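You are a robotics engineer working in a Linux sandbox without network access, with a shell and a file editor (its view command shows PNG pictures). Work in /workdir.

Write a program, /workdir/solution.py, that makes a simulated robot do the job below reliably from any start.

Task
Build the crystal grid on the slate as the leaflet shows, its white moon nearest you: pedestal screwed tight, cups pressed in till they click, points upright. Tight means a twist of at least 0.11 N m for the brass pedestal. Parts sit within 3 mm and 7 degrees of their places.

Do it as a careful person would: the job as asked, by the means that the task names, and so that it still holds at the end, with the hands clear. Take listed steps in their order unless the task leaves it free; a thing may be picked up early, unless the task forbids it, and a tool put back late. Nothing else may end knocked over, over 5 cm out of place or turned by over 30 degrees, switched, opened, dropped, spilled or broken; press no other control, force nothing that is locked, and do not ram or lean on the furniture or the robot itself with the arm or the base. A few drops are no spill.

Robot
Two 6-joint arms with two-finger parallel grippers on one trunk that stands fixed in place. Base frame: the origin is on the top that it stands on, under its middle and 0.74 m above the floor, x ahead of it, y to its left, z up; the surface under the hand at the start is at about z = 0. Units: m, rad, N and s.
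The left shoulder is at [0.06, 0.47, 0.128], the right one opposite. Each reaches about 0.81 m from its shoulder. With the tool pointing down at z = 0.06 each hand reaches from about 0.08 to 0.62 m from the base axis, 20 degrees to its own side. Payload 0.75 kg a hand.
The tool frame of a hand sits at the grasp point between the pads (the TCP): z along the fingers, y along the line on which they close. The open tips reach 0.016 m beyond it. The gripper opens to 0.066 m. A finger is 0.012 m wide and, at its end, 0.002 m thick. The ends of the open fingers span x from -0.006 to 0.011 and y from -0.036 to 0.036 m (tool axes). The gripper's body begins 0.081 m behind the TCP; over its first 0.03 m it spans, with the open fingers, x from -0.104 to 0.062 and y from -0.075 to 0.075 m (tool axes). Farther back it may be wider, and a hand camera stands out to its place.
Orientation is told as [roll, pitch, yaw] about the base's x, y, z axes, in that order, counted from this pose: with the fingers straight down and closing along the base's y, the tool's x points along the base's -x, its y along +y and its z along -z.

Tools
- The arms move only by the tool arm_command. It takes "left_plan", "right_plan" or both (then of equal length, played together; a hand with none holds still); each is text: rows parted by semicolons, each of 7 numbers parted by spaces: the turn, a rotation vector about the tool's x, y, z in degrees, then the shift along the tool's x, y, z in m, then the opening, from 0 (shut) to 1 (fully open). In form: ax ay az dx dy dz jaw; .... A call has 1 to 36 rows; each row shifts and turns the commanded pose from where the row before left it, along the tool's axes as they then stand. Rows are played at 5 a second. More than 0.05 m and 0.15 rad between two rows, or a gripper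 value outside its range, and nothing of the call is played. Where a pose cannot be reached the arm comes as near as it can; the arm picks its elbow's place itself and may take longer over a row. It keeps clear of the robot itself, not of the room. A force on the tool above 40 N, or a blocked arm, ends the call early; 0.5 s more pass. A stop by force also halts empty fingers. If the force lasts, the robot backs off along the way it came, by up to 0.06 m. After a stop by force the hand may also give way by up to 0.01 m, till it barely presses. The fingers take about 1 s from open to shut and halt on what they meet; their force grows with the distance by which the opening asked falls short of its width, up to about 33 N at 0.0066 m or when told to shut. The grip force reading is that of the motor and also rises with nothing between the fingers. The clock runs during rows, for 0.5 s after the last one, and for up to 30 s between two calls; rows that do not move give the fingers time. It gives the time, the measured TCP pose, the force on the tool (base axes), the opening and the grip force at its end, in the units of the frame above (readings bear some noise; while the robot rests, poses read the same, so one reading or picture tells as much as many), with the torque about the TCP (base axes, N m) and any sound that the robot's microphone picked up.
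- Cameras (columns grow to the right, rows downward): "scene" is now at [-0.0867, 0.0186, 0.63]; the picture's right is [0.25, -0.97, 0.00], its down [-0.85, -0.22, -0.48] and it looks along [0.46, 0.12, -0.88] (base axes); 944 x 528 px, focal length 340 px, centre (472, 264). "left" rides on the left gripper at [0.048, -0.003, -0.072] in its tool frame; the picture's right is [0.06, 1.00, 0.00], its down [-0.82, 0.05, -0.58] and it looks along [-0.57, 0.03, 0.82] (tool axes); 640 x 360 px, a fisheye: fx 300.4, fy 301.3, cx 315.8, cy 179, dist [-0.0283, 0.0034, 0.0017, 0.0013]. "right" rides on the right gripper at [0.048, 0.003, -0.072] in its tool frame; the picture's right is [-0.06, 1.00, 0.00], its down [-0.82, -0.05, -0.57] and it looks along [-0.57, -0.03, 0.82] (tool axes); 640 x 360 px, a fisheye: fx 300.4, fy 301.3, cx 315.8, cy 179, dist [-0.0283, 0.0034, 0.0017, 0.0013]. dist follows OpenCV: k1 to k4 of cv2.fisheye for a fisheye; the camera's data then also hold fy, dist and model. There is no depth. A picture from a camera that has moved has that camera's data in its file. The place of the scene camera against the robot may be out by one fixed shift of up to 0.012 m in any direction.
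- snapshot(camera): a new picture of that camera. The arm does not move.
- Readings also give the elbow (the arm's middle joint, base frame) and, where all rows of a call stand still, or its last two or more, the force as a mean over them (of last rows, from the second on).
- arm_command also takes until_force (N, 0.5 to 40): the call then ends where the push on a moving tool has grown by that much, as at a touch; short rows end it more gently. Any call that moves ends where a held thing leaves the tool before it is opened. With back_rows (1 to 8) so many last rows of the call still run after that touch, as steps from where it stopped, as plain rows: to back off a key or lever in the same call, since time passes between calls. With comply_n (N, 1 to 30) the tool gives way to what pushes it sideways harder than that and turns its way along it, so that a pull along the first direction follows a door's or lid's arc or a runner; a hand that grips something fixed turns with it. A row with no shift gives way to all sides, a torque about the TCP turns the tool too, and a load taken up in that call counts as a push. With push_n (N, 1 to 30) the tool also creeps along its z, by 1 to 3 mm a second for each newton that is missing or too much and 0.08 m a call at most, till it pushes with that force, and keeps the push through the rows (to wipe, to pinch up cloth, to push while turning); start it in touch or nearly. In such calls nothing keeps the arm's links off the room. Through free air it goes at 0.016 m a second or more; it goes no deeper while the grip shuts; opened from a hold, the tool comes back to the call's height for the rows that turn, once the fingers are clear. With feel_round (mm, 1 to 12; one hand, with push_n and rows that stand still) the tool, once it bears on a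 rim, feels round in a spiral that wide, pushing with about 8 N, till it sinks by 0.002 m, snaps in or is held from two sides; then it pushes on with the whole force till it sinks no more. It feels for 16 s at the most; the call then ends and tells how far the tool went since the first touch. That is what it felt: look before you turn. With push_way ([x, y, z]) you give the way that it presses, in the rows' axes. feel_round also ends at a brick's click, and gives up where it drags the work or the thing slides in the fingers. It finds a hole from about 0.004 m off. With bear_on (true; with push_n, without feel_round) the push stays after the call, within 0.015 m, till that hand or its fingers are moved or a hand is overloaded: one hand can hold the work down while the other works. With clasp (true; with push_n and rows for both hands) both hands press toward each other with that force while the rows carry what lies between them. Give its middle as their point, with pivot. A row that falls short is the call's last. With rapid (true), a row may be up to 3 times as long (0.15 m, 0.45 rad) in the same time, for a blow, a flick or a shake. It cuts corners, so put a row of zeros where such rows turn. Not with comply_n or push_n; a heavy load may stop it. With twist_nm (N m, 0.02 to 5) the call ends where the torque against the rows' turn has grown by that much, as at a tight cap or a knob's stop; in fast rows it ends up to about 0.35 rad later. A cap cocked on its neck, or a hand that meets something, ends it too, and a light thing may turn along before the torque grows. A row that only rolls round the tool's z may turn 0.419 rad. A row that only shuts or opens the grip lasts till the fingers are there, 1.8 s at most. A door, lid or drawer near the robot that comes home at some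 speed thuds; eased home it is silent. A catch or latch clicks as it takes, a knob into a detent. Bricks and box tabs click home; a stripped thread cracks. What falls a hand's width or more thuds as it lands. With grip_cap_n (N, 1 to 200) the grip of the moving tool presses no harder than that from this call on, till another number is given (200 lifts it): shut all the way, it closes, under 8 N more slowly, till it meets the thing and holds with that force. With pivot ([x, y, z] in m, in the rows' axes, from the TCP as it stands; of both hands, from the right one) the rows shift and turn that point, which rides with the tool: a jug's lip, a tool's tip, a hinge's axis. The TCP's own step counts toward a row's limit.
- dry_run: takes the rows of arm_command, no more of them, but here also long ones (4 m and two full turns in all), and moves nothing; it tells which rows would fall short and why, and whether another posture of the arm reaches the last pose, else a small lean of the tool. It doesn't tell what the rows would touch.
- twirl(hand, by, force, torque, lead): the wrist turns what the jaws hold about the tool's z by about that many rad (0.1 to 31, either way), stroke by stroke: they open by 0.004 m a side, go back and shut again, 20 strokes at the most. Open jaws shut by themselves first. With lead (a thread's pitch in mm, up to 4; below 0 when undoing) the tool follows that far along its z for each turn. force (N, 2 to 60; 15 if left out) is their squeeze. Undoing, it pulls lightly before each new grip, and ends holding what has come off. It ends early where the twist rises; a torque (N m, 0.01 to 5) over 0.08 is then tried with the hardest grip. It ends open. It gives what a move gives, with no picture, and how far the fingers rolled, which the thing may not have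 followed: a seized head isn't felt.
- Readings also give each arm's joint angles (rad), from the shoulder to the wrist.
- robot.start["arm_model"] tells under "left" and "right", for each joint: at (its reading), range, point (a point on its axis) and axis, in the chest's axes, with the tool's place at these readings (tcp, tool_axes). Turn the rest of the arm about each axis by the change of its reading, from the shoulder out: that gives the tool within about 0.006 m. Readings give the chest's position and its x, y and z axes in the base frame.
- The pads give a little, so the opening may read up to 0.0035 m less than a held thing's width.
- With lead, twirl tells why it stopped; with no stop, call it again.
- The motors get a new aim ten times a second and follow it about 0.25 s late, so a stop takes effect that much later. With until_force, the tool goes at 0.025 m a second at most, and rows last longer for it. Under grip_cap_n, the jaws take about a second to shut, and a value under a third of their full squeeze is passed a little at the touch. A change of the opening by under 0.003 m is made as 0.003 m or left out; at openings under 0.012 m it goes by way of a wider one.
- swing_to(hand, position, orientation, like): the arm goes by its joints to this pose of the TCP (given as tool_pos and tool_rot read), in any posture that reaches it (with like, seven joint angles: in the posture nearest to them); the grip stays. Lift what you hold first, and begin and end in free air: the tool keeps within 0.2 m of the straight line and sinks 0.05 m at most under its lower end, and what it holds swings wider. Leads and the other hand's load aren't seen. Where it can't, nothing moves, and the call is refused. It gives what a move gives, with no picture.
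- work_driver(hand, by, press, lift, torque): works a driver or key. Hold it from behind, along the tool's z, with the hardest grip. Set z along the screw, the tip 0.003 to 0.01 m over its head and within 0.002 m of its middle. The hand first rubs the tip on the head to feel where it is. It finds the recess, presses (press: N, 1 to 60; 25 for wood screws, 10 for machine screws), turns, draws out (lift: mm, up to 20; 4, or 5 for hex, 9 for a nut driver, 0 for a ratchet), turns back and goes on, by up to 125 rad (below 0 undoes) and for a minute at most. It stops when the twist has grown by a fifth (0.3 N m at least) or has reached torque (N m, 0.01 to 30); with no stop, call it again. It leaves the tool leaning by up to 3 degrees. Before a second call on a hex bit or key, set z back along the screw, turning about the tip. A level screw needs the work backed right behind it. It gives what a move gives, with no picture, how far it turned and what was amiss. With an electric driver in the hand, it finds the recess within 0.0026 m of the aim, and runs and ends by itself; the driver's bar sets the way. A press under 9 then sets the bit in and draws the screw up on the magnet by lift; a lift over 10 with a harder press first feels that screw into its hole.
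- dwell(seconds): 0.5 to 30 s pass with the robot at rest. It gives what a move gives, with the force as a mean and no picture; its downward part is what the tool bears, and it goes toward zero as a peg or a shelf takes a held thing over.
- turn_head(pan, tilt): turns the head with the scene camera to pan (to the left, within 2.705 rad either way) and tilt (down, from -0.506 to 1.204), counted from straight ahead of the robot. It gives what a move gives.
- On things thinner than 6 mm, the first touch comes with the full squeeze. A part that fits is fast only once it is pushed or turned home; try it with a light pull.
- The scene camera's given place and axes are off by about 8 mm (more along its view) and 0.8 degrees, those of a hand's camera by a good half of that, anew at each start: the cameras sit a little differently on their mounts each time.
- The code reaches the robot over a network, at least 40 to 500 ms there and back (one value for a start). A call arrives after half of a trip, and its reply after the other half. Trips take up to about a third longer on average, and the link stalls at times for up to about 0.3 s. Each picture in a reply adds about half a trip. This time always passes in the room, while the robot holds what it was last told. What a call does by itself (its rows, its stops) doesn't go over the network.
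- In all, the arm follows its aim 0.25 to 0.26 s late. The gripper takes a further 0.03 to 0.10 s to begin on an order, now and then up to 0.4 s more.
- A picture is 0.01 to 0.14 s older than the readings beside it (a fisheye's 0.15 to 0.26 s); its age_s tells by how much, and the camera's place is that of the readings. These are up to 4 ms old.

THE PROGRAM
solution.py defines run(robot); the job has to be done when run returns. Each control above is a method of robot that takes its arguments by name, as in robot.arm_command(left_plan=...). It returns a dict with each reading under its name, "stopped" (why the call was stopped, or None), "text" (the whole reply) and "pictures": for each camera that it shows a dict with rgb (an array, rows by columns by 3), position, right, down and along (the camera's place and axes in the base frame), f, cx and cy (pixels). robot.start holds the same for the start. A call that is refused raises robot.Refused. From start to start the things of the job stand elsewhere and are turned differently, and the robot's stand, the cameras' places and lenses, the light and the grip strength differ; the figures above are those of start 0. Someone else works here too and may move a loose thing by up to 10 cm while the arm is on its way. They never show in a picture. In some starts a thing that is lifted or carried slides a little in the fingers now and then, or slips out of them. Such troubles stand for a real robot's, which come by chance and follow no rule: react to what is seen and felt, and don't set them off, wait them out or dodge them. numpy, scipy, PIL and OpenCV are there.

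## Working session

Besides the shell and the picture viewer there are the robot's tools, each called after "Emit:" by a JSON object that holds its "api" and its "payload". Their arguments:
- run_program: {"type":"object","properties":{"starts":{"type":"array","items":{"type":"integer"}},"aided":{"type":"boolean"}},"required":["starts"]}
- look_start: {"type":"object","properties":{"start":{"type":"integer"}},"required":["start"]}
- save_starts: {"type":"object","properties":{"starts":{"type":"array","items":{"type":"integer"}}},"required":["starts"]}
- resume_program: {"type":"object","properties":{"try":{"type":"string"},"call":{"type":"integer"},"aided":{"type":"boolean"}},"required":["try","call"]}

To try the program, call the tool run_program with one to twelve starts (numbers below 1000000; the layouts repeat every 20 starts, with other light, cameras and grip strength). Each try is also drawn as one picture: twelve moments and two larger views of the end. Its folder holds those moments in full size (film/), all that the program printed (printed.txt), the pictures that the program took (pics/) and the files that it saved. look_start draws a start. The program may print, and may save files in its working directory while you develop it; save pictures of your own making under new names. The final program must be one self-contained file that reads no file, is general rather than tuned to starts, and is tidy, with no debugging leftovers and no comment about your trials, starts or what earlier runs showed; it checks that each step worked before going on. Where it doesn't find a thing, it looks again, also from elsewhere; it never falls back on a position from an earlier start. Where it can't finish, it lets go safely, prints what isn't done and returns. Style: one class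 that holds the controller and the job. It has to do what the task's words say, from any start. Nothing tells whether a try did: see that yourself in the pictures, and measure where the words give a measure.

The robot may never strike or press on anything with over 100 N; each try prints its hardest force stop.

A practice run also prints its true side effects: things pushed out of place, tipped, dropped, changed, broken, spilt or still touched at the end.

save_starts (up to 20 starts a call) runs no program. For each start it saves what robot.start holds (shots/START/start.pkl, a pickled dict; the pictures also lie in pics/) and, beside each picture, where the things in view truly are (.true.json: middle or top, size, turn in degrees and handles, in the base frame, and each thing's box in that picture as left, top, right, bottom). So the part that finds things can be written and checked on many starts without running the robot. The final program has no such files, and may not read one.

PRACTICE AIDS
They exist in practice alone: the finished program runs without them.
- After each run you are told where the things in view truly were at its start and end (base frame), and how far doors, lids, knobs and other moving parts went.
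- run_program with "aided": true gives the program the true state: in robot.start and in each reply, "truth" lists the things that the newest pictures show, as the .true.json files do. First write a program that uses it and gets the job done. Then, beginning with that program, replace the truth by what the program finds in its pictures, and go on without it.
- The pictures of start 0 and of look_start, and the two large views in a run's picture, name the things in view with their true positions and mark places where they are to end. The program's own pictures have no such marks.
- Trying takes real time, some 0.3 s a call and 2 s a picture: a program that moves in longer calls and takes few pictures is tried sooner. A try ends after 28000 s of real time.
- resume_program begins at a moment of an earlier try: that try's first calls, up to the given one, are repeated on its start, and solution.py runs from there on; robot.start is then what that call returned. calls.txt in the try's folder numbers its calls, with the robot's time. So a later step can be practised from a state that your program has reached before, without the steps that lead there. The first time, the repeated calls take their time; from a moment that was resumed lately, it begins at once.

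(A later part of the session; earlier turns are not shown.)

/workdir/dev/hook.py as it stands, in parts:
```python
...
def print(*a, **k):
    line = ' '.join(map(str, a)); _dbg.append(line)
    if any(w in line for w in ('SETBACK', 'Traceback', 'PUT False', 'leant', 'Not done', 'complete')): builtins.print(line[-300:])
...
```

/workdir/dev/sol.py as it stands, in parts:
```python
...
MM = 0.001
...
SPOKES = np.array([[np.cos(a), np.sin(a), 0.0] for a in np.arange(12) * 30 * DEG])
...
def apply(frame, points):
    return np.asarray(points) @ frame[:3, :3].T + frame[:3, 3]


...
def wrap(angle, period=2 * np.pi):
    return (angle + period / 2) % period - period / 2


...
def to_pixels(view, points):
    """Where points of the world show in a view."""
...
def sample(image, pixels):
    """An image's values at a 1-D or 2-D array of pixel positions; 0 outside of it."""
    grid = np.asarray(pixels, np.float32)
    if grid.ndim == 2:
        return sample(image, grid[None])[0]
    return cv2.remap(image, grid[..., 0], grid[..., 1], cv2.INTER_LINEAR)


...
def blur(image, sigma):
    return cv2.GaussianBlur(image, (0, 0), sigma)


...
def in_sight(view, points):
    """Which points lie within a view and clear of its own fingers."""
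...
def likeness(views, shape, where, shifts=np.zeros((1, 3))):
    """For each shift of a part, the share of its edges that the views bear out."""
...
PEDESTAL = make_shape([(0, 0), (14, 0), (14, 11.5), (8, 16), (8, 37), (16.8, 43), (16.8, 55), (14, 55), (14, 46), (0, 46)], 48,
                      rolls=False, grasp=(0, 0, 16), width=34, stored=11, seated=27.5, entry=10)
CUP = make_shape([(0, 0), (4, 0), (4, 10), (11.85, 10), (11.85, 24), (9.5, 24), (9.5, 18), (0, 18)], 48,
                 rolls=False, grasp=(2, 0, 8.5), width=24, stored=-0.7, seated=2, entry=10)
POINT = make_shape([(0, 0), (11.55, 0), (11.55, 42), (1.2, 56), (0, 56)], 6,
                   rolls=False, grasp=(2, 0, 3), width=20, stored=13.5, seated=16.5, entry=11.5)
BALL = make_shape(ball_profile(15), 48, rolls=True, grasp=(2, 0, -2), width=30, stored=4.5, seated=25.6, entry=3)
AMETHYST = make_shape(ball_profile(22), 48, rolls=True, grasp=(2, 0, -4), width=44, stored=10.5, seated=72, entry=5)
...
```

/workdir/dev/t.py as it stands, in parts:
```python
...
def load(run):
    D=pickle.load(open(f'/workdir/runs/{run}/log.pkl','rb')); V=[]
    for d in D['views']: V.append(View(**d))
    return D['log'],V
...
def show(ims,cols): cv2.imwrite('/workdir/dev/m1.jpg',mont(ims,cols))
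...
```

```bash
cd /workdir && cat src/60_job.py; cat dev/build.sh dev/hook.py dev/e8.py dev/t.py
```

```text
    # ------------------------------------------------------------ handling one part

    def at_ease(self, arm, tool):
        """Whether the arm is neither stretched out nor folded far back at a pose."""
        angles = self.solve(arm, tool, np.array([arm.chain.angles[0], 0.2, 1.6, 0, 1.5, 0]))
        return angles is not None and angles[1] > 0.11 - ELBOW_BACK and angles[2] > 0.6

    def ease(self, arm, tool):
        """The pose leant about the pads by as little as it takes to be at ease."""
        for lean in sorted(np.arange(-42, 43, 3) * DEG, key=abs):
            leant = tool @ PADS @ pose(turn=(0, lean, 0)) @ inv(PADS)
            if self.at_ease(arm, leant) and self.solve(arm, raised(leant, 0.03)) is not None:
                return leant
        raise Setback(f"the {arm.name} arm does not reach there")

    def outward(self, arm, position):
        """The tool pointing down at a position and facing away from its shoulder."""
        way = position - apply(arm.foot, arm.chain.points[0])
        return hand_pose(position, np.arctan2(way[1], way[0]))

    def tool_for(self, arm, shape, where, held):
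        """The handiest tool pose that has a part, held in this way, at a place."""
        handy = self.outward(arm, where[:3, 3])
        if shape.rolls:
            return self.ease(arm, handy) @ pose(-held[:3, 3])
        turn = wrap(yaw_of(handy) - yaw_of(where @ inv(held)))
        return where @ pose(turn=UP * (turn - wrap(turn, 2 * np.pi / shape.sides))) @ inv(held)

    def grasp_for(self, arm, shape, where):
        held = PADS @ FINGERS_DOWN @ pose(np.multiply(shape.grasp, -MM))
        return self.ease(arm, self.tool_for(arm, shape, pose(where[:3, 3], UP * yaw_of(where)), held))

    def rise(self, arm, height=CARRY_HEIGHT, rest=0):
        tool = self.tool(arm)
        if tool[2, 3] < height - 0.025:
            self.move(arm, raised(tool, 0.025), speed=0.05, free=False)
        self.move(arm, self.ease(arm, raised(tool, height - tool[2, 3])), rest=rest)
        if not arm.aim_known:
            self.swing(arm, forward(arm.chain, arm.aim)[0])

    def travel(self, arm, goal, height=CARRY_HEIGHT, rest=0):
        for other in self.arms.values():
            if other is not arm:
                self.park(other)
        self.move(arm, self.ease(arm, raised(goal, height - goal[2, 3])), rest=rest)

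    def pick(self, arm, shape, where):
        arm.opening = min((shape.width + 20) * MM, FULL_OPENING)
        self.travel(arm, self.outward(arm, where[:3, 3]), rest=2)
        views = [self.look(arm)]
        guess = where #DBG
        where, score = search_part(views, shape, [where @ pose(turn=UP * a) for a in np.arange(0, 2 * np.pi / shape.sides - 0.01, 7.5 * DEG)], 12 * MM)
        where = fit_part(views, shape, where, spread((3, 3, 1), (1, 1, 5)))
        print('  far ', gap(where, guess) * U, '%.2f %.2f' % (score, likeness(views, shape, where)[0])); self.tag(what='far', where=where) #DBG
        self.move(arm, raised(self.grasp_for(arm, shape, where), 0.025), rest=2)
        views.append(self.look(arm))
        where = fit_part(views, shape, where, spread((3, 3, 3), (1, 1, 5)))
        print('  near', gap(where, guess) * U, '%.2f' % likeness(views[1:], shape, where)[0]); self.tag(what='near', where=where) #DBG
        goal = self.grasp_for(arm, shape, where)
        self.move(arm, goal, speed=0.06)
        self.settle(arm, goal, 0.8 * MM)
        self.say('at grasp', arm, goal) #DBG
        self.grip(arm, 0)
        self.say('gripped', arm, goal) #DBG
        if self.width(arm) < (shape.width - 6) * MM:
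            raise Setback("missed")
        held = inv(self.tool(arm)) @ pose(where[:3, 3], UP * yaw_of(where))
        held[1, 3] = 0
        self.rise(arm)
        return held

    def in_hand(self, view, shape, held):
        """How a part lies in the fingers now."""
        where = fit_part([view], shape, view.tool @ held, spread((2, 0.5, 2), (0.5, 4, 0.5), view.tool))
        print('  held', gap(FINGERS_DOWN @ held, np.eye(4)) * U, '->', gap(FINGERS_DOWN @ inv(view.tool) @ where, FINGERS_DOWN @ held) * U, '%.2f' % likeness([view], shape, where)[0], 'w %.1f' % (view.width * 1e3)); self.tag(what='held', where=where, held=held) #DBG
        return inv(view.tool) @ where

    def track_slate(self, view):
        slate, agreeing = find_slate(view, self.slate, 0, 0)
        print('  slate', gap(slate, np.eye(4)) * U, agreeing) #DBG
        if agreeing > 400:
            self.slate = slate

    def line_up(self, arm, shape, held, place, turn=0.0):
        """Holds a part just over its seat; gives the tool's pose for the seated part."""
        goal = self.tool_for(arm, shape, self.slate @ place, held)
        self.travel(arm, goal)
        place = inv(self.slate) @ goal @ held @ pose(turn=UP * turn)
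        self.move(arm, raised(self.slate @ place @ inv(held), (shape.entry + 14) * MM), rest=2)
        view = self.look(arm)
        held = self.in_hand(view, shape, held)
        self.track_slate(view)
        goal = self.slate @ place @ inv(held)
        self.move(arm, raised(goal, (shape.entry + 3) * MM), speed=0.05)
        self.settle(arm, raised(goal, (shape.entry + 2.5) * MM), 1.2 * MM if shape.rolls else 0.6 * MM)
        self.say('lined up', arm, goal) #DBG
        return goal

    def height_over(self, arm, goal):
        return self.tool(arm)[2, 3] - goal[2, 3]

    def sink(self, arm, goal, within, twist):
        """Lets a part down into its hole, rocking it where it catches."""
        height, catches = self.height_over(arm, goal), 0
        while height > within:
            self.move(arm, raised(goal, max(height - 4 * MM, -MM) - catches * 1.5 * MM), speed=0.015, free=False)
            self.say('sink', arm, goal) #DBG
            if self.height_over(arm, goal) > max(height - MM, within):
                catches += 1
                if catches > 4:
                    return False
                low = raised(goal, height - (2 + catches) * MM)
                self.move(arm, *(nudge(low, np.r_[SPOKES[3 * k % 12] * catches * 0.6 * MM, UP * twist * (-1) ** k])
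                                 for k in range(8)), low, free=False)
                self.say('rock', arm, goal) #DBG
            height = self.height_over(arm, goal)
        return True

    def let_go(self, arm, shape):
        self.press(arm, self.tool(arm), [0 * UP])
        self.grip(arm, min((shape.width + 14) * MM, FULL_OPENING))

    def click_in(self, arm, goal):
        for force in (12, 18, 24, 30):
            reply = self.press(arm, raised(goal, MM), [-UP * (force - 3), -UP * force])
            self.say('press %d' % force, arm, goal) #DBG
            if "snap" in reply["text"] or "click" in reply["text"]:
                return True
        return False

    def screw_down(self, arm, goal):
        twists = []
        for stroke in range(6):
            while arm.angles[5] > -2.55:
                rising = len(twists) > 8 and max(twists[-2:]) > np.median(twists) + 0.06
                goal = nudge(goal, np.r_[0, 0, 0, 0, 0, -0.05 if rising else -0.21])
                goal[:2, 3] = (goal[:2, 3] + self.tool(arm)[:2, 3]) / 2
                reply = self.move(arm, raised(goal, self.height_over(arm, goal) - 2 * MM), free=False)
                twists.append(reply[arm.name + "_ft_torque"][2])
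                if rising and np.mean(twists[-2:]) > np.median(twists) + 0.19:
                    print(twists) #DBG
                    self.say('tight', arm, goal) #DBG
                    return True
            self.say('stroke', arm, goal) #DBG
            if self.height_over(arm, goal) > 5.5 * MM:
                return False
            self.let_go(arm, PEDESTAL)
            self.play(arm, [np.r_[arm.aim[:5], 2.8]] * 2)
            self.track_slate(self.look(arm))
            goal = self.outward(arm, apply(self.slate, UP * 0.053)) @ pose(turn=-UP * 2.8)
            self.settle(arm, goal)
            self.grip(arm, 0)
        print(twists) #DBG
        return False

    def put(self, arm, shape, held, place):
        goal = self.line_up(arm, shape, held, place, 2.8 * (shape is PEDESTAL))
        if shape is PEDESTAL:
            done = self.sink(arm, goal, 5.5 * MM, 5 * DEG) and self.screw_down(arm, goal)
        elif shape is CUP:
            done = self.sink(arm, goal, 4.5 * MM, 5 * DEG) and self.click_in(arm, goal)
        else:
            done = self.sink(arm, goal, 2 * MM, 2.5 * DEG)
        self.let_go(arm, shape)
        self.rise(arm, max(CARRY_HEIGHT, goal[2, 3] + 0.06), rest=2)
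        view = self.look(arm)
        self.track_slate(view)
        where = fit_part([view], shape, self.slate @ place, spread((2, 2, 2), (3, 3, 3)))
        print('  PUT', done, gap(where, self.slate @ place) * U, '%.2f' % likeness([view], shape, where)[0]); self.tag(what='put', where=where, seat=self.slate @ place) #DBG

#!/bin/bash
# usage: build.sh [experiment file]
cd /workdir
cat src/*.py > dev/sol.py
if [ -n "$1" ]; then cat dev/sol.py dev/hook.py $1 > solution.py; else grep -v '#DBG' dev/sol.py > solution.py; fi
python3 -c "import solution"

import pickle, time, traceback
np.set_printoptions(precision=1, suppress=True, linewidth=200)
U = np.array([1e3] * 3 + [180 / np.pi] * 3)
RESUME = None
import builtins
_dbg = []
def print(*a, **k):
    line = ' '.join(map(str, a)); _dbg.append(line)
    if any(w in line for w in ('SETBACK', 'Traceback', 'PUT False', 'leant', 'Not done', 'complete')): builtins.print(line[-300:])
class Dev(CrystalGrid):
    def __init__(self, robot):
        self.log = []; self.views = []
        if RESUME is None: return super().__init__(robot)
        self.log = pickle.load(open(f'/workdir/runs/{RESUME[0]}/log.pkl', 'rb'))['log'][:RESUME[1]]
        super().__init__(SimpleNamespace(start=pickle.load(open('/workdir/shots/0/start.pkl', 'rb'))))
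        self.robot = robot
        for e in self.log: self.readings.update(e['o'])
        self.readings.update(robot.start)
        old = pickle.loads(self.log[-1]['state'])
        for n, a in self.arms.items(): a.aim_known = True; old['arms'][n] = SimpleNamespace(**{**vars(a), **vars(old['arms'][n])})
        vars(self).update(old)
    def call(self, control, **k):
        o = super().call(control, **k)
        self.log.append(dict(control=control, k=k, o={a: b for a, b in o.items() if a != 'pictures'}, state=pickle.dumps(self.state())))
        ex = [l for l in o['text'].split('\n') if not l.startswith(('left_', 'right_', 'chest', 'clock', 'head pan', 'taken', 'left joints', 'right joints'))]
        if ex or o.get('stopped'): print('  [%d]' % len(self.log), control, o.get('stopped'), ex)
        return o
    def state(self): return {a: b for a, b in vars(self).items() if a not in ('robot', 'log', 'views', 'readings', 'start_view')}
    def look(self, arm=None):
        v = super().look(arm)
        self.views.append(dict(call=len(self.log), name=arm.name if arm else 'scene',
            png=cv2.imencode('.png', v.rgb.astype(np.uint8))[1], **{a: b for a, b in vars(v).items() if np.size(b) < 1000}))
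        return v
    def say(self, t, arm, g):
        r, n = self.readings, arm.name
        print('%4d %5.0fs' % (len(self.log), r['clock']), t, gap(self.tool(arm), g) * U, 'F', r[n + '_force'], r[n + '_ft_torque'][2], 'e6 %.0f' % ((arm.aim - arm.angles)[5] * 1e3), 'w %.1f' % (self.width(arm) * 1e3), r[n + '_grasp_force'])
    def tag(self, **k): self.views[-1].update(k, part=getattr(self, 'now', None))
    def truth(self, name): return [t for t in self.readings.get('truth', []) if name in t['name']]
    def save(self): pickle.dump(dict(log=self.log, views=self.views), open('log.pkl', 'wb'))
def run(robot):
    job = Dev(robot)
    try: experiment(job)
    except Exception: print(traceback.format_exc())
    finally:
        job.save(); open('dbg.txt', 'w').write('\n'.join(_dbg) + '\n')
def experiment(j):
    L, R = j.arms['left'], j.arms['right']
    j.get_ready(); j.look(); j.tag(what='scene')
    steps = [('pedestal', PEDESTAL, .323, .23, np.zeros(3))]
    steps += [('cup', CUP, x, y, HOLES[h]) for x, y, h in ((.238, .195, 0), (.178, .195, 1), (.118, .195, 2), (.118, -.195, 3), (.178, -.195, 4), (.238, -.195, 5))]
    steps += [(n, POINT, x, y, SOCKETS[h]) for n, x, y, h in (('pink', .248, -.34, 0), ('white', .183, -.34, 5), ('pink', .118, -.34, 4), ('white', .118, .34, 3), ('pink', .183, .34, 2), ('white', .248, .34, 1))]
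    steps += [(n, BALL, x, y, HOLES[h]) for n, x, y, h in (('green', .108, .265, 5), ('blue', .244, .265, 3), ('orange', .176, .265, 1), ('yellow', .108, -.265, 0), ('red', .176, -.265, 2), ('teal', .244, -.265, 4))]
    steps += [('amethyst', AMETHYST, .323, -.23, np.zeros(3))]
    for n, shape, x, y, p in steps:
        arm = L if y > 0 else R; j.now = n
        print('==', n, x, y, len(j.log))
        try:
            held = j.pick(arm, shape, pose((x - .218, y, shape.stored * MM)))
            j.put(arm, shape, held, pose(p + UP * shape.seated * MM))
        except Setback as e:
            print('SETBACK', n, e); j.rise(arm, 0.15, rest=2); j.grip(arm, FULL_OPENING); j.look(arm); j.tag(what='setback'); j.park(arm); j.look(); j.tag(what='scene')
    j.park(R); j.look(); j.tag(what='scene')
import sys,pickle; sys.path.insert(0,'/workdir/dev')
from sol import *
import sol
from mont import mont
np.set_printoptions(precision=2,suppress=True,linewidth=200)
U=np.array([1e3]*3+[180/np.pi]*3)
def load(run):
    D=pickle.load(open(f'/workdir/runs/{run}/log.pkl','rb')); V=[]
    for d in D['views']: V.append(View(**d))
    return D['log'],V
class View(SimpleNamespace):
    def __getattr__(s,k):
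        if k=='rgb': s.rgb=cv2.imdecode(s.png,1).astype(np.float32); return s.rgb
        if k=='contrast': s.contrast=contrast_of(s.rgb); return s.contrast
        raise AttributeError(k)
def zoom(v,p,half,n=400,pts=(),gain=1.4,text=''):
    a=unit(np.array(p)-v.pose[:3,3]); r=unit(np.cross(a,v.pose[:3,1]*(1 if v.bend is not None else -1))); d=np.cross(a,r); g=np.linspace(-half,half,n)
    P=p+g[None,:,None]*r+g[:,None,None]*d; uv=to_pixels(v,P).astype(np.float32)
    im=np.clip(cv2.remap(v.rgb,uv[...,0],uv[...,1],cv2.INTER_CUBIC)*gain,0,255).astype(np.uint8)[...,::-1].copy()
    for Q,c in pts:
        w=np.array(Q).reshape(-1,3)-v.pose[:3,3]; w=w/(w@a)[:,None]*norm(p-v.pose[:3,3])
        for x,y in zip(w@r,w@d): cv2.circle(im,(int((x/half+1)/2*(n-1)*16),int((y/half+1)/2*(n-1)*16)),14,c,-1,cv2.LINE_AA,4)
    cv2.putText(im,text,(2,11),0,0.38,(0,255,255),1)
    return im
def show(ims,cols): cv2.imwrite('/workdir/dev/m1.jpg',mont(ims,cols))
def side(v,p,hw,z0,z1,k=8,gain=1.4):
    a=unit((np.array(p)-v.pose[:3,3])*[1,1,0]); r=np.cross(a,UP)
    P=np.array(p)+np.arange(-hw,hw,1/k)[None,:,None]*MM*r+np.arange(z1,z0,-1/k)[:,None,None]*MM*UP; uv=to_pixels(v,P).astype(np.float32)
    im=np.clip(cv2.remap(v.rgb,uv[...,0],uv[...,1],cv2.INTER_CUBIC)*gain,0,255).astype(np.uint8)[...,::-1].copy()
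    im[::3,::5*k]=(0,255,0); im[::5*k,::3]=(0,255,0); im[z1*k,:]=255; im[:,hw*k]=255
    return im

W = lambda x, y, z: np.array([x - 0.218, y + 0.0005, z - 0.025])
def over(v,shape,where,half=0.03,n=300,text='',gain=1.4):
    m=outline(v,shape,where)[0]; s=in_sight(v,m)
    return zoom(v,where[:3,3],half,n,[(m[s],(0,255,0)),(m[~s],(0,0,255))],gain,text)
```

View /workdir/start0/pics/000_scene.png

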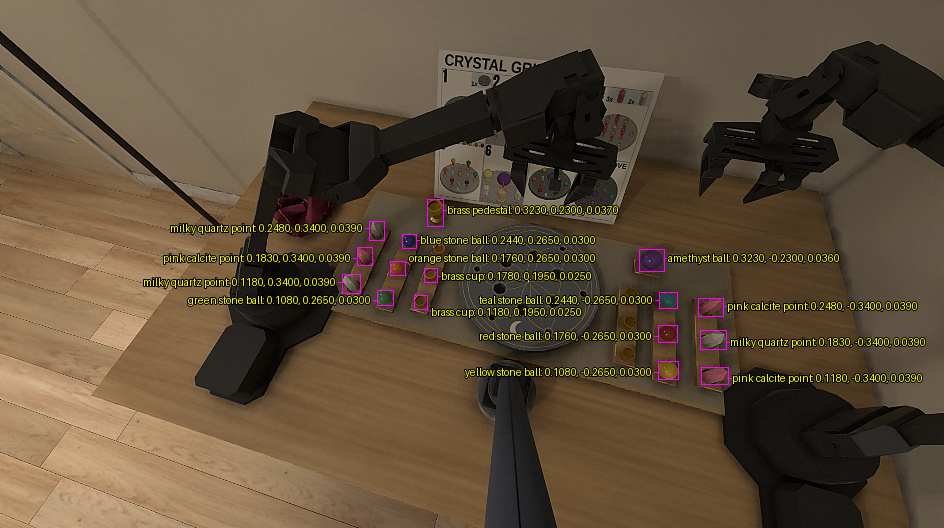

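```bash
cd /workdir && ls runs runs/014_start0 runs/014_start0/film && cat dev/mont.py && cat > dev/c1.py <<'E'
from t import *
ims=[]
for r in (0,3,4,7):
    log,V=load(f'014_start{r}')
    S=[v for v in V if v.name=='scene']
    print(r,[(v.call,getattr(v,'what',None)) for v in S])
    ims.append(S[1].rgb.astype(np.uint8)[...,::-1])
show(ims,2)
E
cd dev && python3 c1.py
```

```text
runs:
002_start0
003_start0
003_start1
003_start2
004_start3
005_start1
006_start1
007_start1
008_start1
009_start1
010_start1
011_start1
012_start1
013_start0
013_start2
013_start4
014_start0
014_start1
014_start11
014_start16
014_start2
014_start3
014_start4
014_start5
014_start6
014_start7
014_start8
014_start9

runs/014_start0:
calls.txt
dbg.txt
film
film.png
log.pkl
pics
printed.txt
solution.py

runs/014_start0/film:
00_0s.png
01_35s.png
02_75s.png
03_119s.png
04_165s.png
05_228s.png
06_313s.png
07_419s.png
08_548s.png
09_675s.png
10_767s.png
11_820s.png
import cv2,sys,numpy as np
def mont(ims,cols):
    h=max(i.shape[0] for i in ims); w=max(i.shape[1] for i in ims)
    rows=(len(ims)+cols-1)//cols
    o=np.zeros((rows*h,cols*w,3),np.uint8)
    for k,i in enumerate(ims):
        if i.ndim==2: i=np.dstack([i]*3)
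        o[k//cols*h:k//cols*h+i.shape[0],k%cols*w:k%cols*w+i.shape[1]]=i
    return o
if __name__=='__main__':
    out=sys.argv[1]; cols=int(sys.argv[2]); sc=float(sys.argv[3])
    ims=[]
    for f in sys.argv[4:]:
        i=cv2.resize(cv2.imread(f),None,fx=sc,fy=sc,interpolation=cv2.INTER_AREA if sc<1 else cv2.INTER_CUBIC)
        if 'left' in f or 'right' in f: i=i[::-1,::-1].copy()
        cv2.putText(i,'/'.join(f.split('/')[-3:]),(3,12),0,0.4,(0,255,255),1)
        ims.append(i)
    cv2.imwrite(out,mont(ims,cols))
0 [(4, None), (39, 'scene'), (286, 'scene'), (583, 'scene'), (602, 'scene'), (644, 'scene')]
3 [(4, None), (39, 'scene'), (55, 'scene'), (109, 'scene'), (554, 'scene')]
4 [(4, None), (39, 'scene'), (401, 'scene'), (630, 'scene'), (671, 'scene')]
7 [(4, None), (39, 'scene'), (593, 'scene'), (659, 'scene')]
```

View /workdir/dev/m1.jpg

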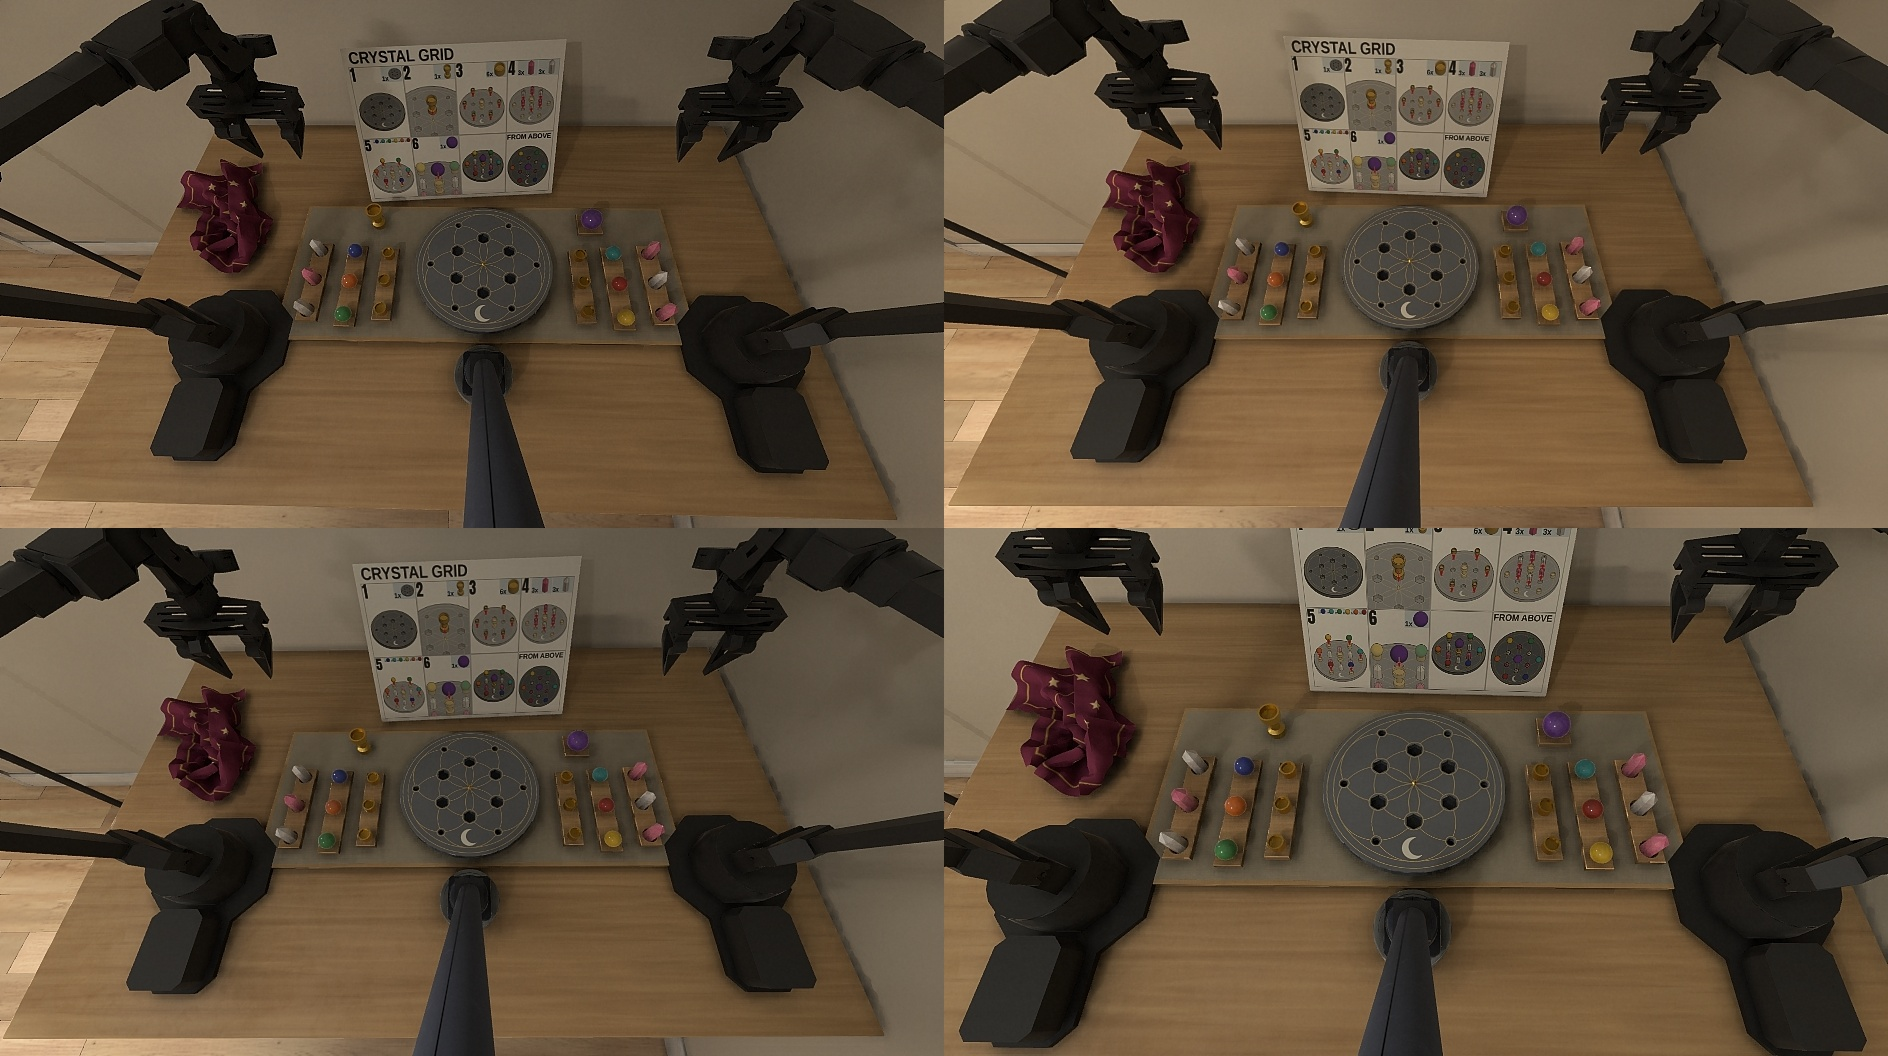

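```bash
cd /workdir/dev && cat > c2.py <<'E'
from t import *
RUNS=[0,1,2,3,4,6,7,8,9,11,16]
items=[('pedestal',PEDESTAL,.323,.23)]+[('cup',CUP,x,y) for x in (.118,.178,.238) for y in (.195,-.195)]
items+=[(n,POINT,x,y) for n,x,y in (('pink',.248,-.34),('white',.183,-.34),('pink',.118,-.34),('white',.118,.34),('pink',.183,.34),('white',.248,.34))]
items+=[(n,BALL,x,y) for n,x,y in (('green',.108,.265),('blue',.244,.265),('orange',.176,.265),('yellow',.108,-.265),('red',.176,-.265),('teal',.244,-.265))]+[('amethyst',AMETHYST,.323,-.23)]
def grey(v):
    P=np.vstack([SPOKES*r*MM for r in (30,40,88,95,117)]); s=in_sight(v,P)
    return np.median(sample(v.rgb,to_pixels(v,P))[s],axis=0),s.sum()
if __name__=='__main__':
  ims=[]
  for r in RUNS:
    log,V=load(f'014_start{r}')
    S=[v for v in V if v.name=='scene']
    print(r,'scene',grey(S[1])[0],grey(S[-1])[0],S[1].focal)
    for n in ('left','right'):
        print('   ',n,[tuple(int(a) for a in grey(v)[0]) for v in [v for v in V if v.name==n][1:8]])
    v=S[1]; g=np.arange(-.42,.42,.0006); h=np.arange(-.135,.135,.0006)
    P=np.dstack(np.broadcast_arrays(-h[:,None],-g[None],0.005))
    if r in (0,2,4,8): ims.append(np.clip(cv2.remap(v.rgb,*np.moveaxis(to_pixels(v,P).astype(np.float32),2,0),cv2.INTER_CUBIC)/grey(v)[0]*110,0,255).astype(np.uint8)[...,::-1])
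  show(ims,1)
E
python3 c2.py
```

```text
0 scene [61.06 58.25 54.7 ] [47.72 43.56 42.65] [339.7 339.7]
    left [(76, 67, 56), (73, 64, 55), (74, 65, 56), (78, 68, 59), (79, 70, 60), (73, 64, 56), (76, 67, 57)]
    right [(81, 74, 67), (76, 69, 63), (76, 70, 63), (76, 69, 63), (83, 75, 68), (75, 69, 62), (73, 67, 60)]
1 scene [87.91 82.82 77.78] [70.17 63.35 59.76] [349.5 349.5]
    left [(80, 72, 66), (80, 72, 67), (73, 66, 60), (78, 71, 66), (82, 75, 69), (74, 67, 62), (80, 73, 67)]
    right [(95, 93, 87), (88, 86, 83), (82, 82, 78), (85, 84, 79), (87, 85, 81), (90, 88, 84), (89, 87, 84)]
2 scene [67.64 69.01 68.35] [52.17 51.08 51.62] [376.1 376.1]
    left [(64, 62, 59), (67, 66, 64), (64, 63, 60), (67, 65, 63), (69, 69, 67), (66, 65, 63), (66, 66, 64)]
    right [(67, 76, 78), (63, 72, 76), (59, 67, 70), (66, 75, 79), (69, 78, 82), (68, 78, 81), (67, 77, 81)]
3 scene [72.18 68.04 62.19] [58.27 48.12 44.98] [327.6 327.6]
    left [(71, 66, 60), (68, 63, 59), (69, 65, 60), (69, 65, 61), (73, 68, 64), (76, 72, 67), (76, 72, 68)]
    right [(87, 80, 73), (91, 84, 77), (82, 75, 68), (80, 73, 66), (84, 77, 71), (73, 67, 61), (89, 82, 75)]
4 scene [61.31 59.66 56.98] [49.88 45.21 45.05] [330.6 330.6]
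    left [(74, 73, 70), (76, 76, 74), (74, 74, 72), (75, 75, 73), (77, 76, 74), (76, 76, 75), (72, 73, 71)]
    right [(69, 69, 65), (68, 68, 65), (72, 73, 70), (63, 63, 61), (76, 77, 74), (67, 68, 65), (75, 76, 73)]
6 scene [75.31 72.51 69.92] [58.7  53.75 52.91] [431.4 431.4]
    left [(80, 78, 73), (80, 80, 76), (74, 73, 69), (83, 82, 78), (81, 79, 74), (78, 77, 73), (81, 80, 76)]
    right [(83, 76, 70), (83, 77, 71), (88, 81, 76), (80, 74, 68), (82, 76, 70), (81, 75, 70), (91, 85, 78)]
7 scene [68.41 67.2  63.83] [53.89 50.13 48.81] [432.2 432.2]
    left [(70, 68, 62), (68, 67, 64), (65, 64, 60), (69, 69, 65), (68, 67, 64), (64, 63, 60), (77, 75, 71)]
    right [(82, 72, 66), (81, 73, 67), (78, 70, 64), (79, 71, 65), (78, 71, 64), (79, 72, 65), (75, 68, 62)]
8 scene [70.46 67.36 61.62] [55.44 49.21 46.46] [327.9 327.9]
    left [(70, 67, 59), (71, 69, 62), (67, 65, 58), (63, 60, 54), (68, 66, 57), (74, 72, 64), (67, 64, 57)]
    right [(83, 79, 70), (77, 74, 67), (82, 78, 70), (76, 73, 65), (77, 73, 65), (80, 76, 68), (83, 79, 71)]
9 scene [71.71 66.79 60.94] [56.38 49.8  45.15] [385.5 385.5]
    left [(73, 71, 66), (67, 66, 60), (68, 66, 62), (71, 70, 65), (63, 61, 57), (70, 67, 63), (73, 71, 67)]
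    right [(74, 69, 62), (78, 72, 64), (72, 66, 59), (63, 58, 51), (71, 66, 60), (73, 68, 62), (71, 66, 59)]
11 scene [67.08 68.27 66.1 ] [53.21 52.01 50.71] [383.3 383.3]
    left [(93, 88, 82), (93, 89, 84), (93, 89, 86), (91, 89, 83), (94, 90, 86), (86, 82, 78), (87, 84, 79)]
    right [(98, 94, 89), (93, 89, 86), (82, 79, 77), (78, 76, 73), (77, 74, 71), (78, 75, 72), (80, 77, 73)]
16 scene [103.98  92.28  81.66] [84.88 70.77 62.74] [314.7 314.7]
    left [(81, 75, 62), (82, 77, 67), (83, 78, 67), (80, 75, 64), (82, 77, 66), (78, 73, 62), (82, 76, 65)]
    right [(94, 87, 75), (96, 89, 80), (91, 85, 75), (90, 84, 74), (88, 83, 73), (92, 86, 75), (95, 89, 79)]
```

View /workdir/dev/m1.jpg

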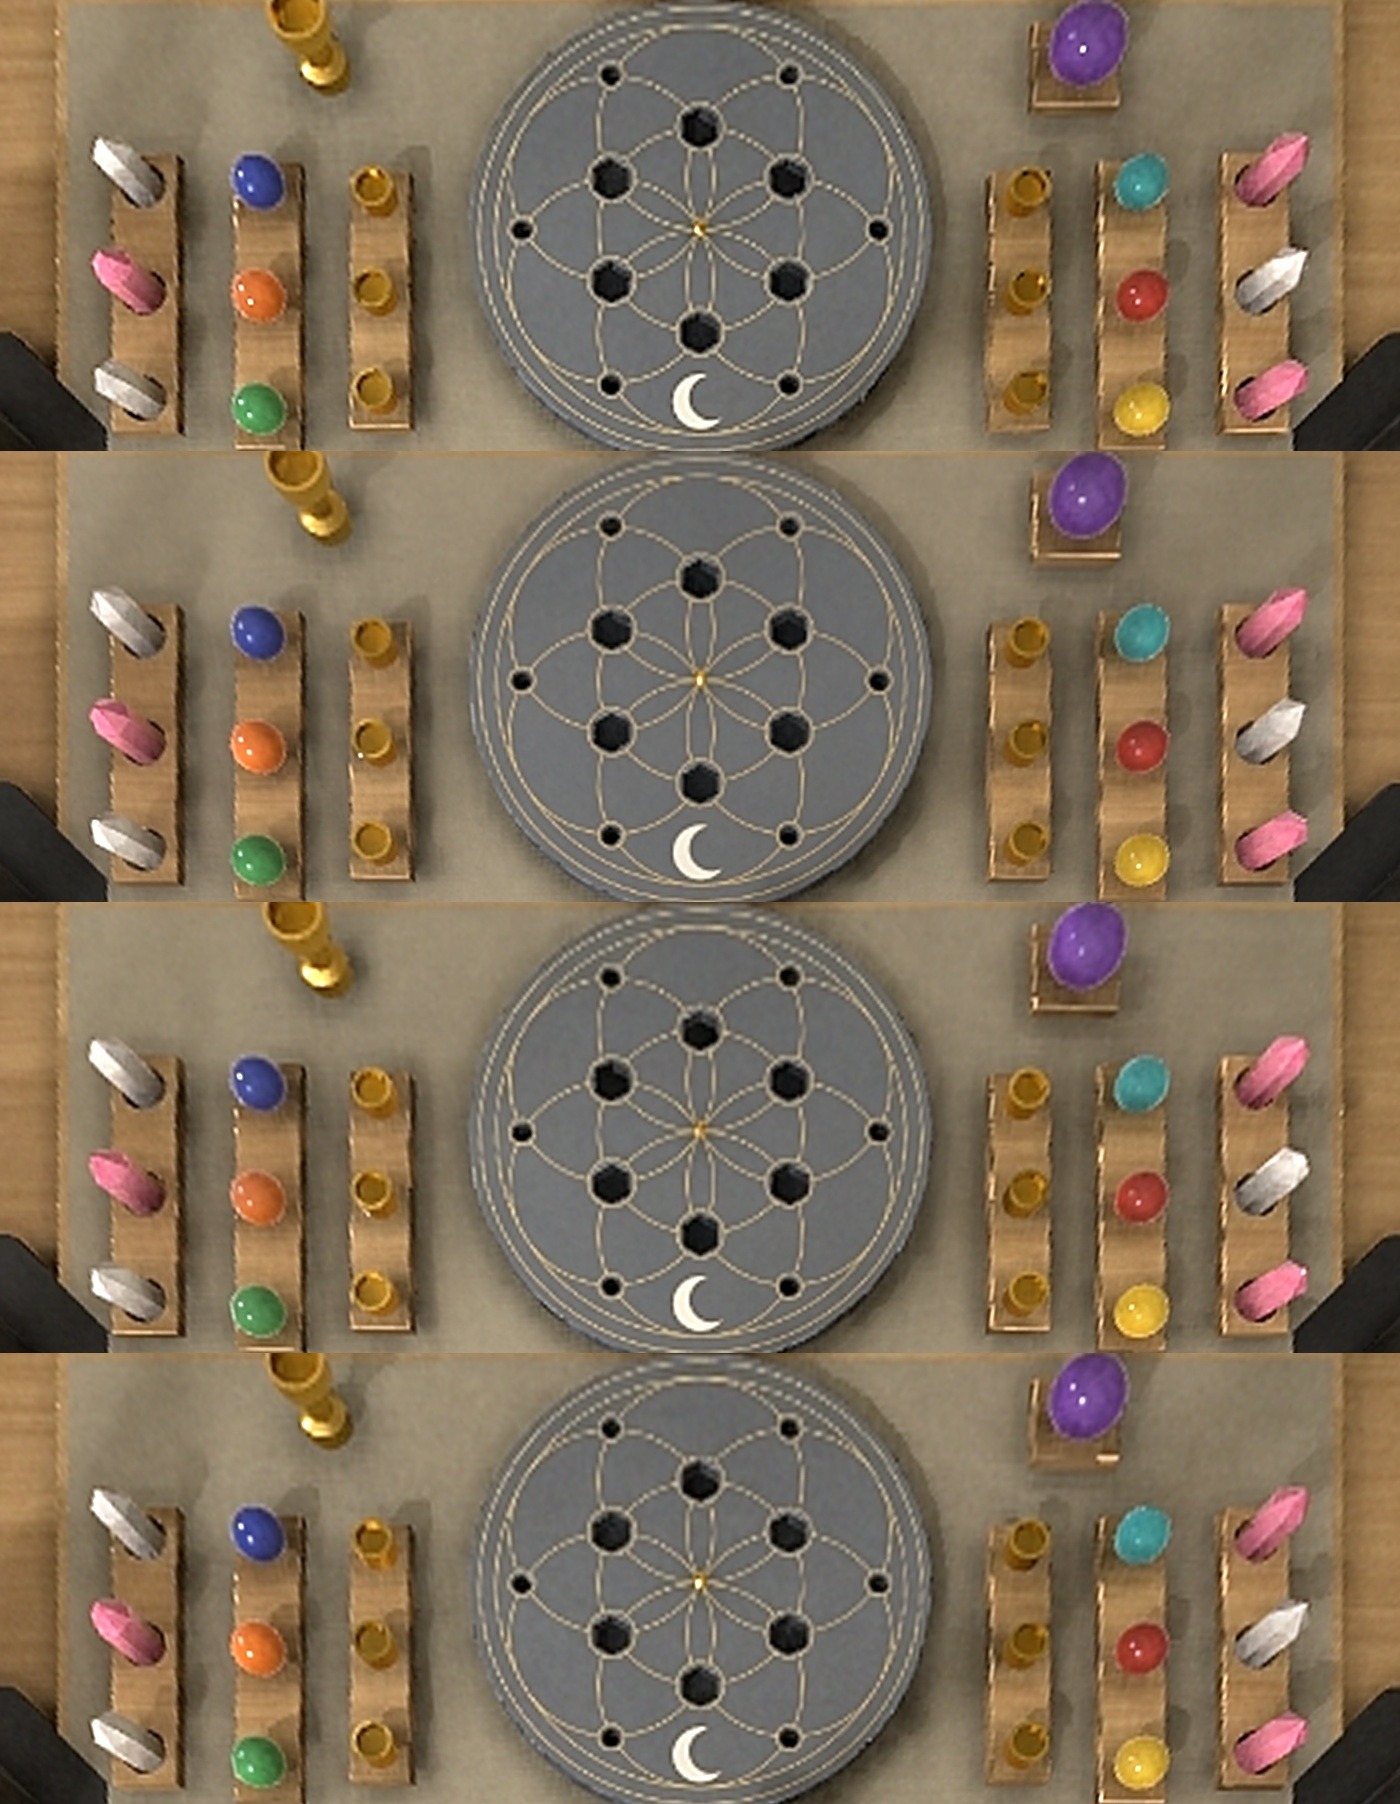

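```bash
cd /workdir/dev && cat > c3.py <<'E'
from c2 import *
import collections
rng=np.random.default_rng(0)
D=collections.defaultdict(list)
for r in RUNS:
    log,V=load(f'014_start{r}')
    S=[v for v in V if v.name=='scene']
    G={'scene':grey(S[1])[0]}
    for n in ('left','right'): G[n]=np.median([grey(v)[0] for v in [v for v in V if v.name==n][1:8]],axis=0)
    v=S[1]; im=blur(v.rgb,0.8)/G['scene']
    for n,sh,x,y in items:
        P=sh.middles*0.75; P=P[P[:,2]>(0 if sh is CUP else -0.008)]
        D['s',n].append(sample(im,to_pixels(v,P[rng.choice(len(P),60)]+(x-.218,y,sh.stored*MM))))
    for n,P in (('wood',[(x-.218,y,-.003) for x in (.148,.21) for y in (.195,-.195,.265,-.265)]+[(-.2,.2,-.025),(-.2,-.2,-.025),(.2,.3,-.025)]),('mat',[(x,y,-.016) for x in (-.08,0,.06) for y in (.16,-.16,.23,-.23,.3,-.3)])):
        D['s',n].append(sample(im,to_pixels(v,np.repeat(P,5,0)+rng.normal(0,.002,(len(P)*5,3)))))
    for v in V:
        if getattr(v,'what',0) in('near','far','put') and rng.random()<0.6:
            sh=[i[1] for i in items if i[0]==v.part][0]
            if likeness([v],sh,v.where)[0]<0.45: continue
            P=sh.middles*0.8; P=P[P[:,2]>(0 if sh is CUP else -0.008)]; P=apply(v.where,P[rng.choice(len(P),60)])
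            if in_sight(v,P).any(): D['h',v.part].append(sample(blur(v.rgb,0.8)/G[v.name],to_pixels(v,P[in_sight(v,P)])))
            if v.what=='far':
              for n,P in (('wood',[(x-.218,y,-.003) for x in (.148,.21) for y in (.195,-.195)]),('mat',[(x,y,-.016) for x in (.06,) for y in (.17,-.17,.23,-.23,.3,-.3)])):
                P=np.array(P)
                if in_sight(v,P).any(): D['h',n].append(sample(blur(v.rgb,0.8)/G[v.name],to_pixels(v,P[in_sight(v,P)])))
            del v.rgb,v.contrast
D={k:np.vstack(a) for k,a in D.items()}
pickle.dump(D,open('col.pkl','wb'))
for k in sorted(D,key=lambda k:k[::-1]):
    h=cv2.cvtColor(D[k][None].astype(np.float32),cv2.COLOR_RGB2HSV)[0]
    m=np.degrees(np.angle(np.exp(1j*np.radians(h[:,0])).mean())); h[:,0]=m+wrap(h[:,0]-m,360)
    q=np.percentile(h,[5,20,50,80,95],axis=0)
    print('%-16s'%str(k),'H',np.round(q[:,0]),'S',q[:,1],'V',q[:,2])
E
python3 c3.py
```

```text
('h', 'amethyst') H [-88. -86. -83. -78. -69.] S [0.35 0.4  0.46 0.51 0.56] V [0.67 0.82 1.   1.24 1.46]
('s', 'amethyst') H [-87. -86. -84. -82. -80.] S [0.42 0.45 0.48 0.5  0.53] V [1.01 1.08 1.16 1.28 1.45]
('h', 'blue')    H [-128. -126. -125. -123. -121.] S [0.44 0.5  0.56 0.61 0.67] V [0.88 0.98 1.15 1.32 1.47]
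('s', 'blue')    H [-126. -125. -124. -119. -113.] S [0.36 0.4  0.47 0.5  0.53] V [0.74 0.86 1.15 1.35 1.56]
('h', 'cup')     H [37. 38. 39. 40. 41.] S [0.68 0.72 0.77 0.84 0.9 ] V [0.78 0.91 1.06 1.23 1.43]
('s', 'cup')     H [36. 37. 38. 38. 39.] S [0.69 0.74 0.8  0.85 0.88] V [1.04 1.13 1.24 1.38 1.53]
('h', 'green')   H [111. 117. 121. 124. 127.] S [0.37 0.43 0.46 0.49 0.52] V [0.86 0.98 1.12 1.29 1.47]
('s', 'green')   H [ 99. 108. 117. 122. 124.] S [0.33 0.39 0.42 0.46 0.49] V [0.82 0.96 1.21 1.42 1.59]
('h', 'mat')     H [33. 35. 37. 39. 40.] S [0.19 0.22 0.24 0.27 0.33] V [1.12 1.23 1.32 1.47 1.61]
('s', 'mat')     H [35. 36. 37. 39. 40.] S [0.24 0.25 0.26 0.28 0.31] V [0.9  1.03 1.14 1.3  1.37]
('h', 'orange')  H [21. 22. 23. 25. 25.] S [0.68 0.77 0.81 0.85 0.88] V [1.5  1.69 1.91 2.12 2.3 ]
('s', 'orange')  H [20. 22. 22. 23. 23.] S [0.63 0.69 0.75 0.79 0.82] V [1.36 1.54 1.88 2.1  2.27]
('h', 'pedestal') H [37. 38. 39. 40. 40.] S [0.7  0.77 0.81 0.85 0.9 ] V [0.66 0.79 1.   1.24 1.38]
('s', 'pedestal') H [37. 38. 38. 39. 40.] S [0.68 0.73 0.77 0.84 0.89] V [1.15 1.26 1.35 1.49 1.59]
('h', 'pink')    H [-17. -15. -11.  -5.   3.] S [0.39 0.43 0.45 0.48 0.51] V [1.09 1.41 1.91 2.23 2.4 ]
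('s', 'pink')    H [-14. -13. -11.  -8.  -3.] S [0.4  0.42 0.44 0.46 0.48] V [1.5  1.82 2.08 2.27 2.44]
('h', 'red')     H [ 4.  6.  7.  9. 12.] S [0.48 0.61 0.7  0.75 0.81] V [0.84 0.99 1.19 1.48 1.72]
('s', 'red')     H [ 5.  6.  7.  9. 10.] S [0.62 0.66 0.69 0.72 0.74] V [1.22 1.29 1.38 1.47 1.57]
('h', 'teal')    H [167. 172. 176. 179. 181.] S [0.39 0.45 0.5  0.53 0.59] V [0.76 0.92 1.12 1.43 1.66]
('s', 'teal')    H [173. 175. 177. 178. 180.] S [0.41 0.45 0.48 0.51 0.52] V [1.07 1.15 1.24 1.34 1.43]
('h', 'white')   H [12. 23. 29. 33. 36.] S [0.05 0.07 0.11 0.17 0.24] V [1.11 1.36 1.8  2.1  2.3 ]
('s', 'white')   H [25. 28. 31. 33. 35.] S [0.07 0.09 0.12 0.17 0.23] V [1.29 1.55 1.89 2.14 2.34]
('h', 'wood')    H [30. 31. 32. 33. 34.] S [0.41 0.45 0.47 0.49 0.5 ] V [1.48 1.58 1.75 1.93 2.07]
('s', 'wood')    H [31. 31. 32. 33. 33.] S [0.45 0.47 0.49 0.5  0.51] V [1.33 1.49 1.58 1.71 1.82]
('h', 'yellow')  H [42. 43. 44. 45. 46.] S [0.59 0.69 0.75 0.8  0.84] V [1.14 1.35 1.7  2.06 2.35]
('s', 'yellow')  H [42. 43. 44. 44. 45.] S [0.69 0.72 0.74 0.76 0.77] V [1.68 1.79 1.91 2.03 2.14]
```

```bash
cd /workdir && grep -h -B6 -A1 "left the tool" runs/01[34]_start*/dbg.txt | cut -c1-220; cd dev; cat > c4.py <<'E'
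from c2 import *
ims=[]
for r,c in ((0,286),(3,109),(4,401)):
    log,V=load(f'014_start{r}')
    S=[v for v in V if v.name=='scene']
    v=[v for v in S if v.call==c][0]; g=np.arange(-.47,.47,.0006); h=np.arange(-.15,.15,.0006)
    P=np.dstack(np.broadcast_arrays(-h[:,None],-g[None],0.0))
    ims.append(np.clip(cv2.remap(v.rgb,*np.moveaxis(to_pixels(v,P).astype(np.float32),2,0),cv2.INTER_CUBIC)/grey(S[1])[0]*110,0,255).astype(np.uint8)[...,::-1])
    for i in range(c-12,c-5):
        e=log[i]; n='left' if 'left_plan' in e['k'] else 'right'
        print(r,i+1,e['control'],e['o'].get('clock'),e['o'].get(n+'_tool_pos'),e['o'].get(n+'_width'),e['o'].get('stopped'),len(e['k'].get(n+'_plan','').split(';')))
show(ims,1)
E
python3 c4.py
```

```text
  PUT True [ 0.  -1.4 -0.1 -5.5  0.1  0. ] 0.76
== cup 0.118 -0.195 268
  far  [ 0.1 -0.1 -0.1  0.1  0.1  0. ] 0.69 0.70
  near [ 0.1  0.1 -0.1  0.2  0.1  0. ] 0.74
 275   360s at grasp [-0.1  0.2 -0.8 -0.  -0.  -0.3] F [0.2, -0.2, 1.8] 0.05 e6 3 w 44.1 0.1
 276   361s gripped [-0.3 -0.1 -1.  -0.  -0.  -0.3] F [0.6, 0.4, 4.7] 0.02 e6 3 w 21.8 33.1
  [279] arm_command stopped in row 4 (right hand): the held thing left the tool; the commanded pose is now the measured one ['stopped in row 4 (right hand): the held thing left the tool; the commanded pose is now the mea
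SETBACK cup stopped in row 4 (right hand): the held thing left the tool; the commanded pose is now the measured one
== cup 0.178 -0.195 286
--
  PUT True [ 0.4 -0.2  0.5 -1.2 -0.9  0. ] 0.70
== cup 0.178 0.195 91
  far  [ 0.2  0.1 -0.  -0.3 -0.4 -0. ] 0.60 0.60
  near [ 0.2  0.  -0.8 -0.4 -0.4  0. ] 0.64
  98   133s at grasp [-0.3 -0.3 -0.6  0.1 -0.2  0.1] F [2.1, -4.6, -1.9] 0.04 e6 1 w 44.4 0.0
  99   134s gripped [-0.1 -0.1 -0.5  0.2 -0.3  0.1] F [0.5, -2.2, 0.1] 0.02 e6 -2 w 22.2 33.2
  [102] arm_command stopped in row 3 (left hand): the held thing left the tool; the commanded pose is now the measured one ['stopped in row 3 (left hand): the held thing left the tool; the commanded pose is now the measu
SETBACK cup stopped in row 3 (left hand): the held thing left the tool; the commanded pose is now the measured one
== cup 0.118 0.195 109
--
  PUT False [-0.2 -0.5  1.4 -1.   0.4 -0.2] 0.51
== white 0.183 -0.34 383
  far  [ 0.  -0.5  0.1  0.   0.2 16.1] 0.60 0.63
  near [ 0.  -0.4  0.7  0.5 -0.2 16.1] 0.63
 390   441s at grasp [ 0.2  0.2 -0.7 -0.1  0.1 -0.3] F [2.8, 3.0, 0.2] -0.03 e6 3 w 39.9 0.0
 391   442s gripped [-0.1  0.2 -0.8 -0.2  0.  -0.4] F [2.6, 2.4, 1.6] 0.04 e6 -3 w 18.9 25.9
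  [394] arm_command stopped in row 1 (right hand): the held thing left the tool; the commanded pose is now the measured one ['stopped in row 1 (right hand): the held thing left the tool; the commanded pose is now the mea
SETBACK white stopped in row 1 (right hand): the held thing left the tool; the commanded pose is now the measured one
== pink 0.118 -0.34 401
0 275 arm_command 359.9 [0.1233, -0.1998, 0.0424] 0.0441 None 1
0 276 arm_command 361.2 [0.1231, -0.2001, 0.0422] 0.0218 None 1
0 277 arm_command 362.6 [0.122, -0.2017, 0.0649] 0.0218 None 3
0 278 arm_command 363.9 [0.1224, -0.2018, 0.1345] 0.0218 None 3
0 279 arm_command 366.1 [0.1299, -0.061, 0.1378] 0.0 stopped in row 4 (right hand): the held thing left the tool; the commanded pose is now the measured one 4
0 280 arm_command 367.4 [0.1303, -0.0632, 0.1595] 0.0 None 3
0 281 arm_command 368.8 [0.1298, -0.0624, 0.1764] 0.0 None 3
3 98 arm_command 132.6 [0.1715, 0.191, 0.0423] 0.0444 None 1
3 99 arm_command 133.8 [0.1716, 0.1912, 0.0423] 0.0222 None 1
3 100 arm_command 135.0 [0.1714, 0.1918, 0.0652] 0.0222 None 3
3 101 arm_command 136.2 [0.1675, 0.1909, 0.1351] 0.0222 None 3
3 102 arm_command 138.2 [0.2085, 0.1052, 0.1393] 0.0 stopped in row 3 (left hand): the held thing left the tool; the commanded pose is now the measured one 3
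3 103 arm_command 139.4 [0.2072, 0.1069, 0.1625] 0.0 None 3
3 104 arm_command 140.6 [0.2073, 0.1065, 0.1765] 0.0 None 3
4 390 arm_command 440.9 [0.186, -0.3358, 0.0492] 0.0399 None 1
4 391 arm_command 442.0 [0.1857, -0.3357, 0.0491] 0.0189 None 1
4 392 arm_command 443.2 [0.1852, -0.3357, 0.0731] 0.0189 None 3
4 393 arm_command 444.2 [0.187, -0.3314, 0.1343] 0.0203 None 2
4 394 arm_command 445.4 [0.1895, -0.3244, 0.136] 0.0 stopped in row 1 (right hand): the held thing left the tool; the commanded pose is now the measured one 9
4 395 arm_command 446.6 [0.1887, -0.3251, 0.16] 0.0 None 3
4 396 arm_command 447.8 [0.1883, -0.3244, 0.1728] 0.0 None 3
```

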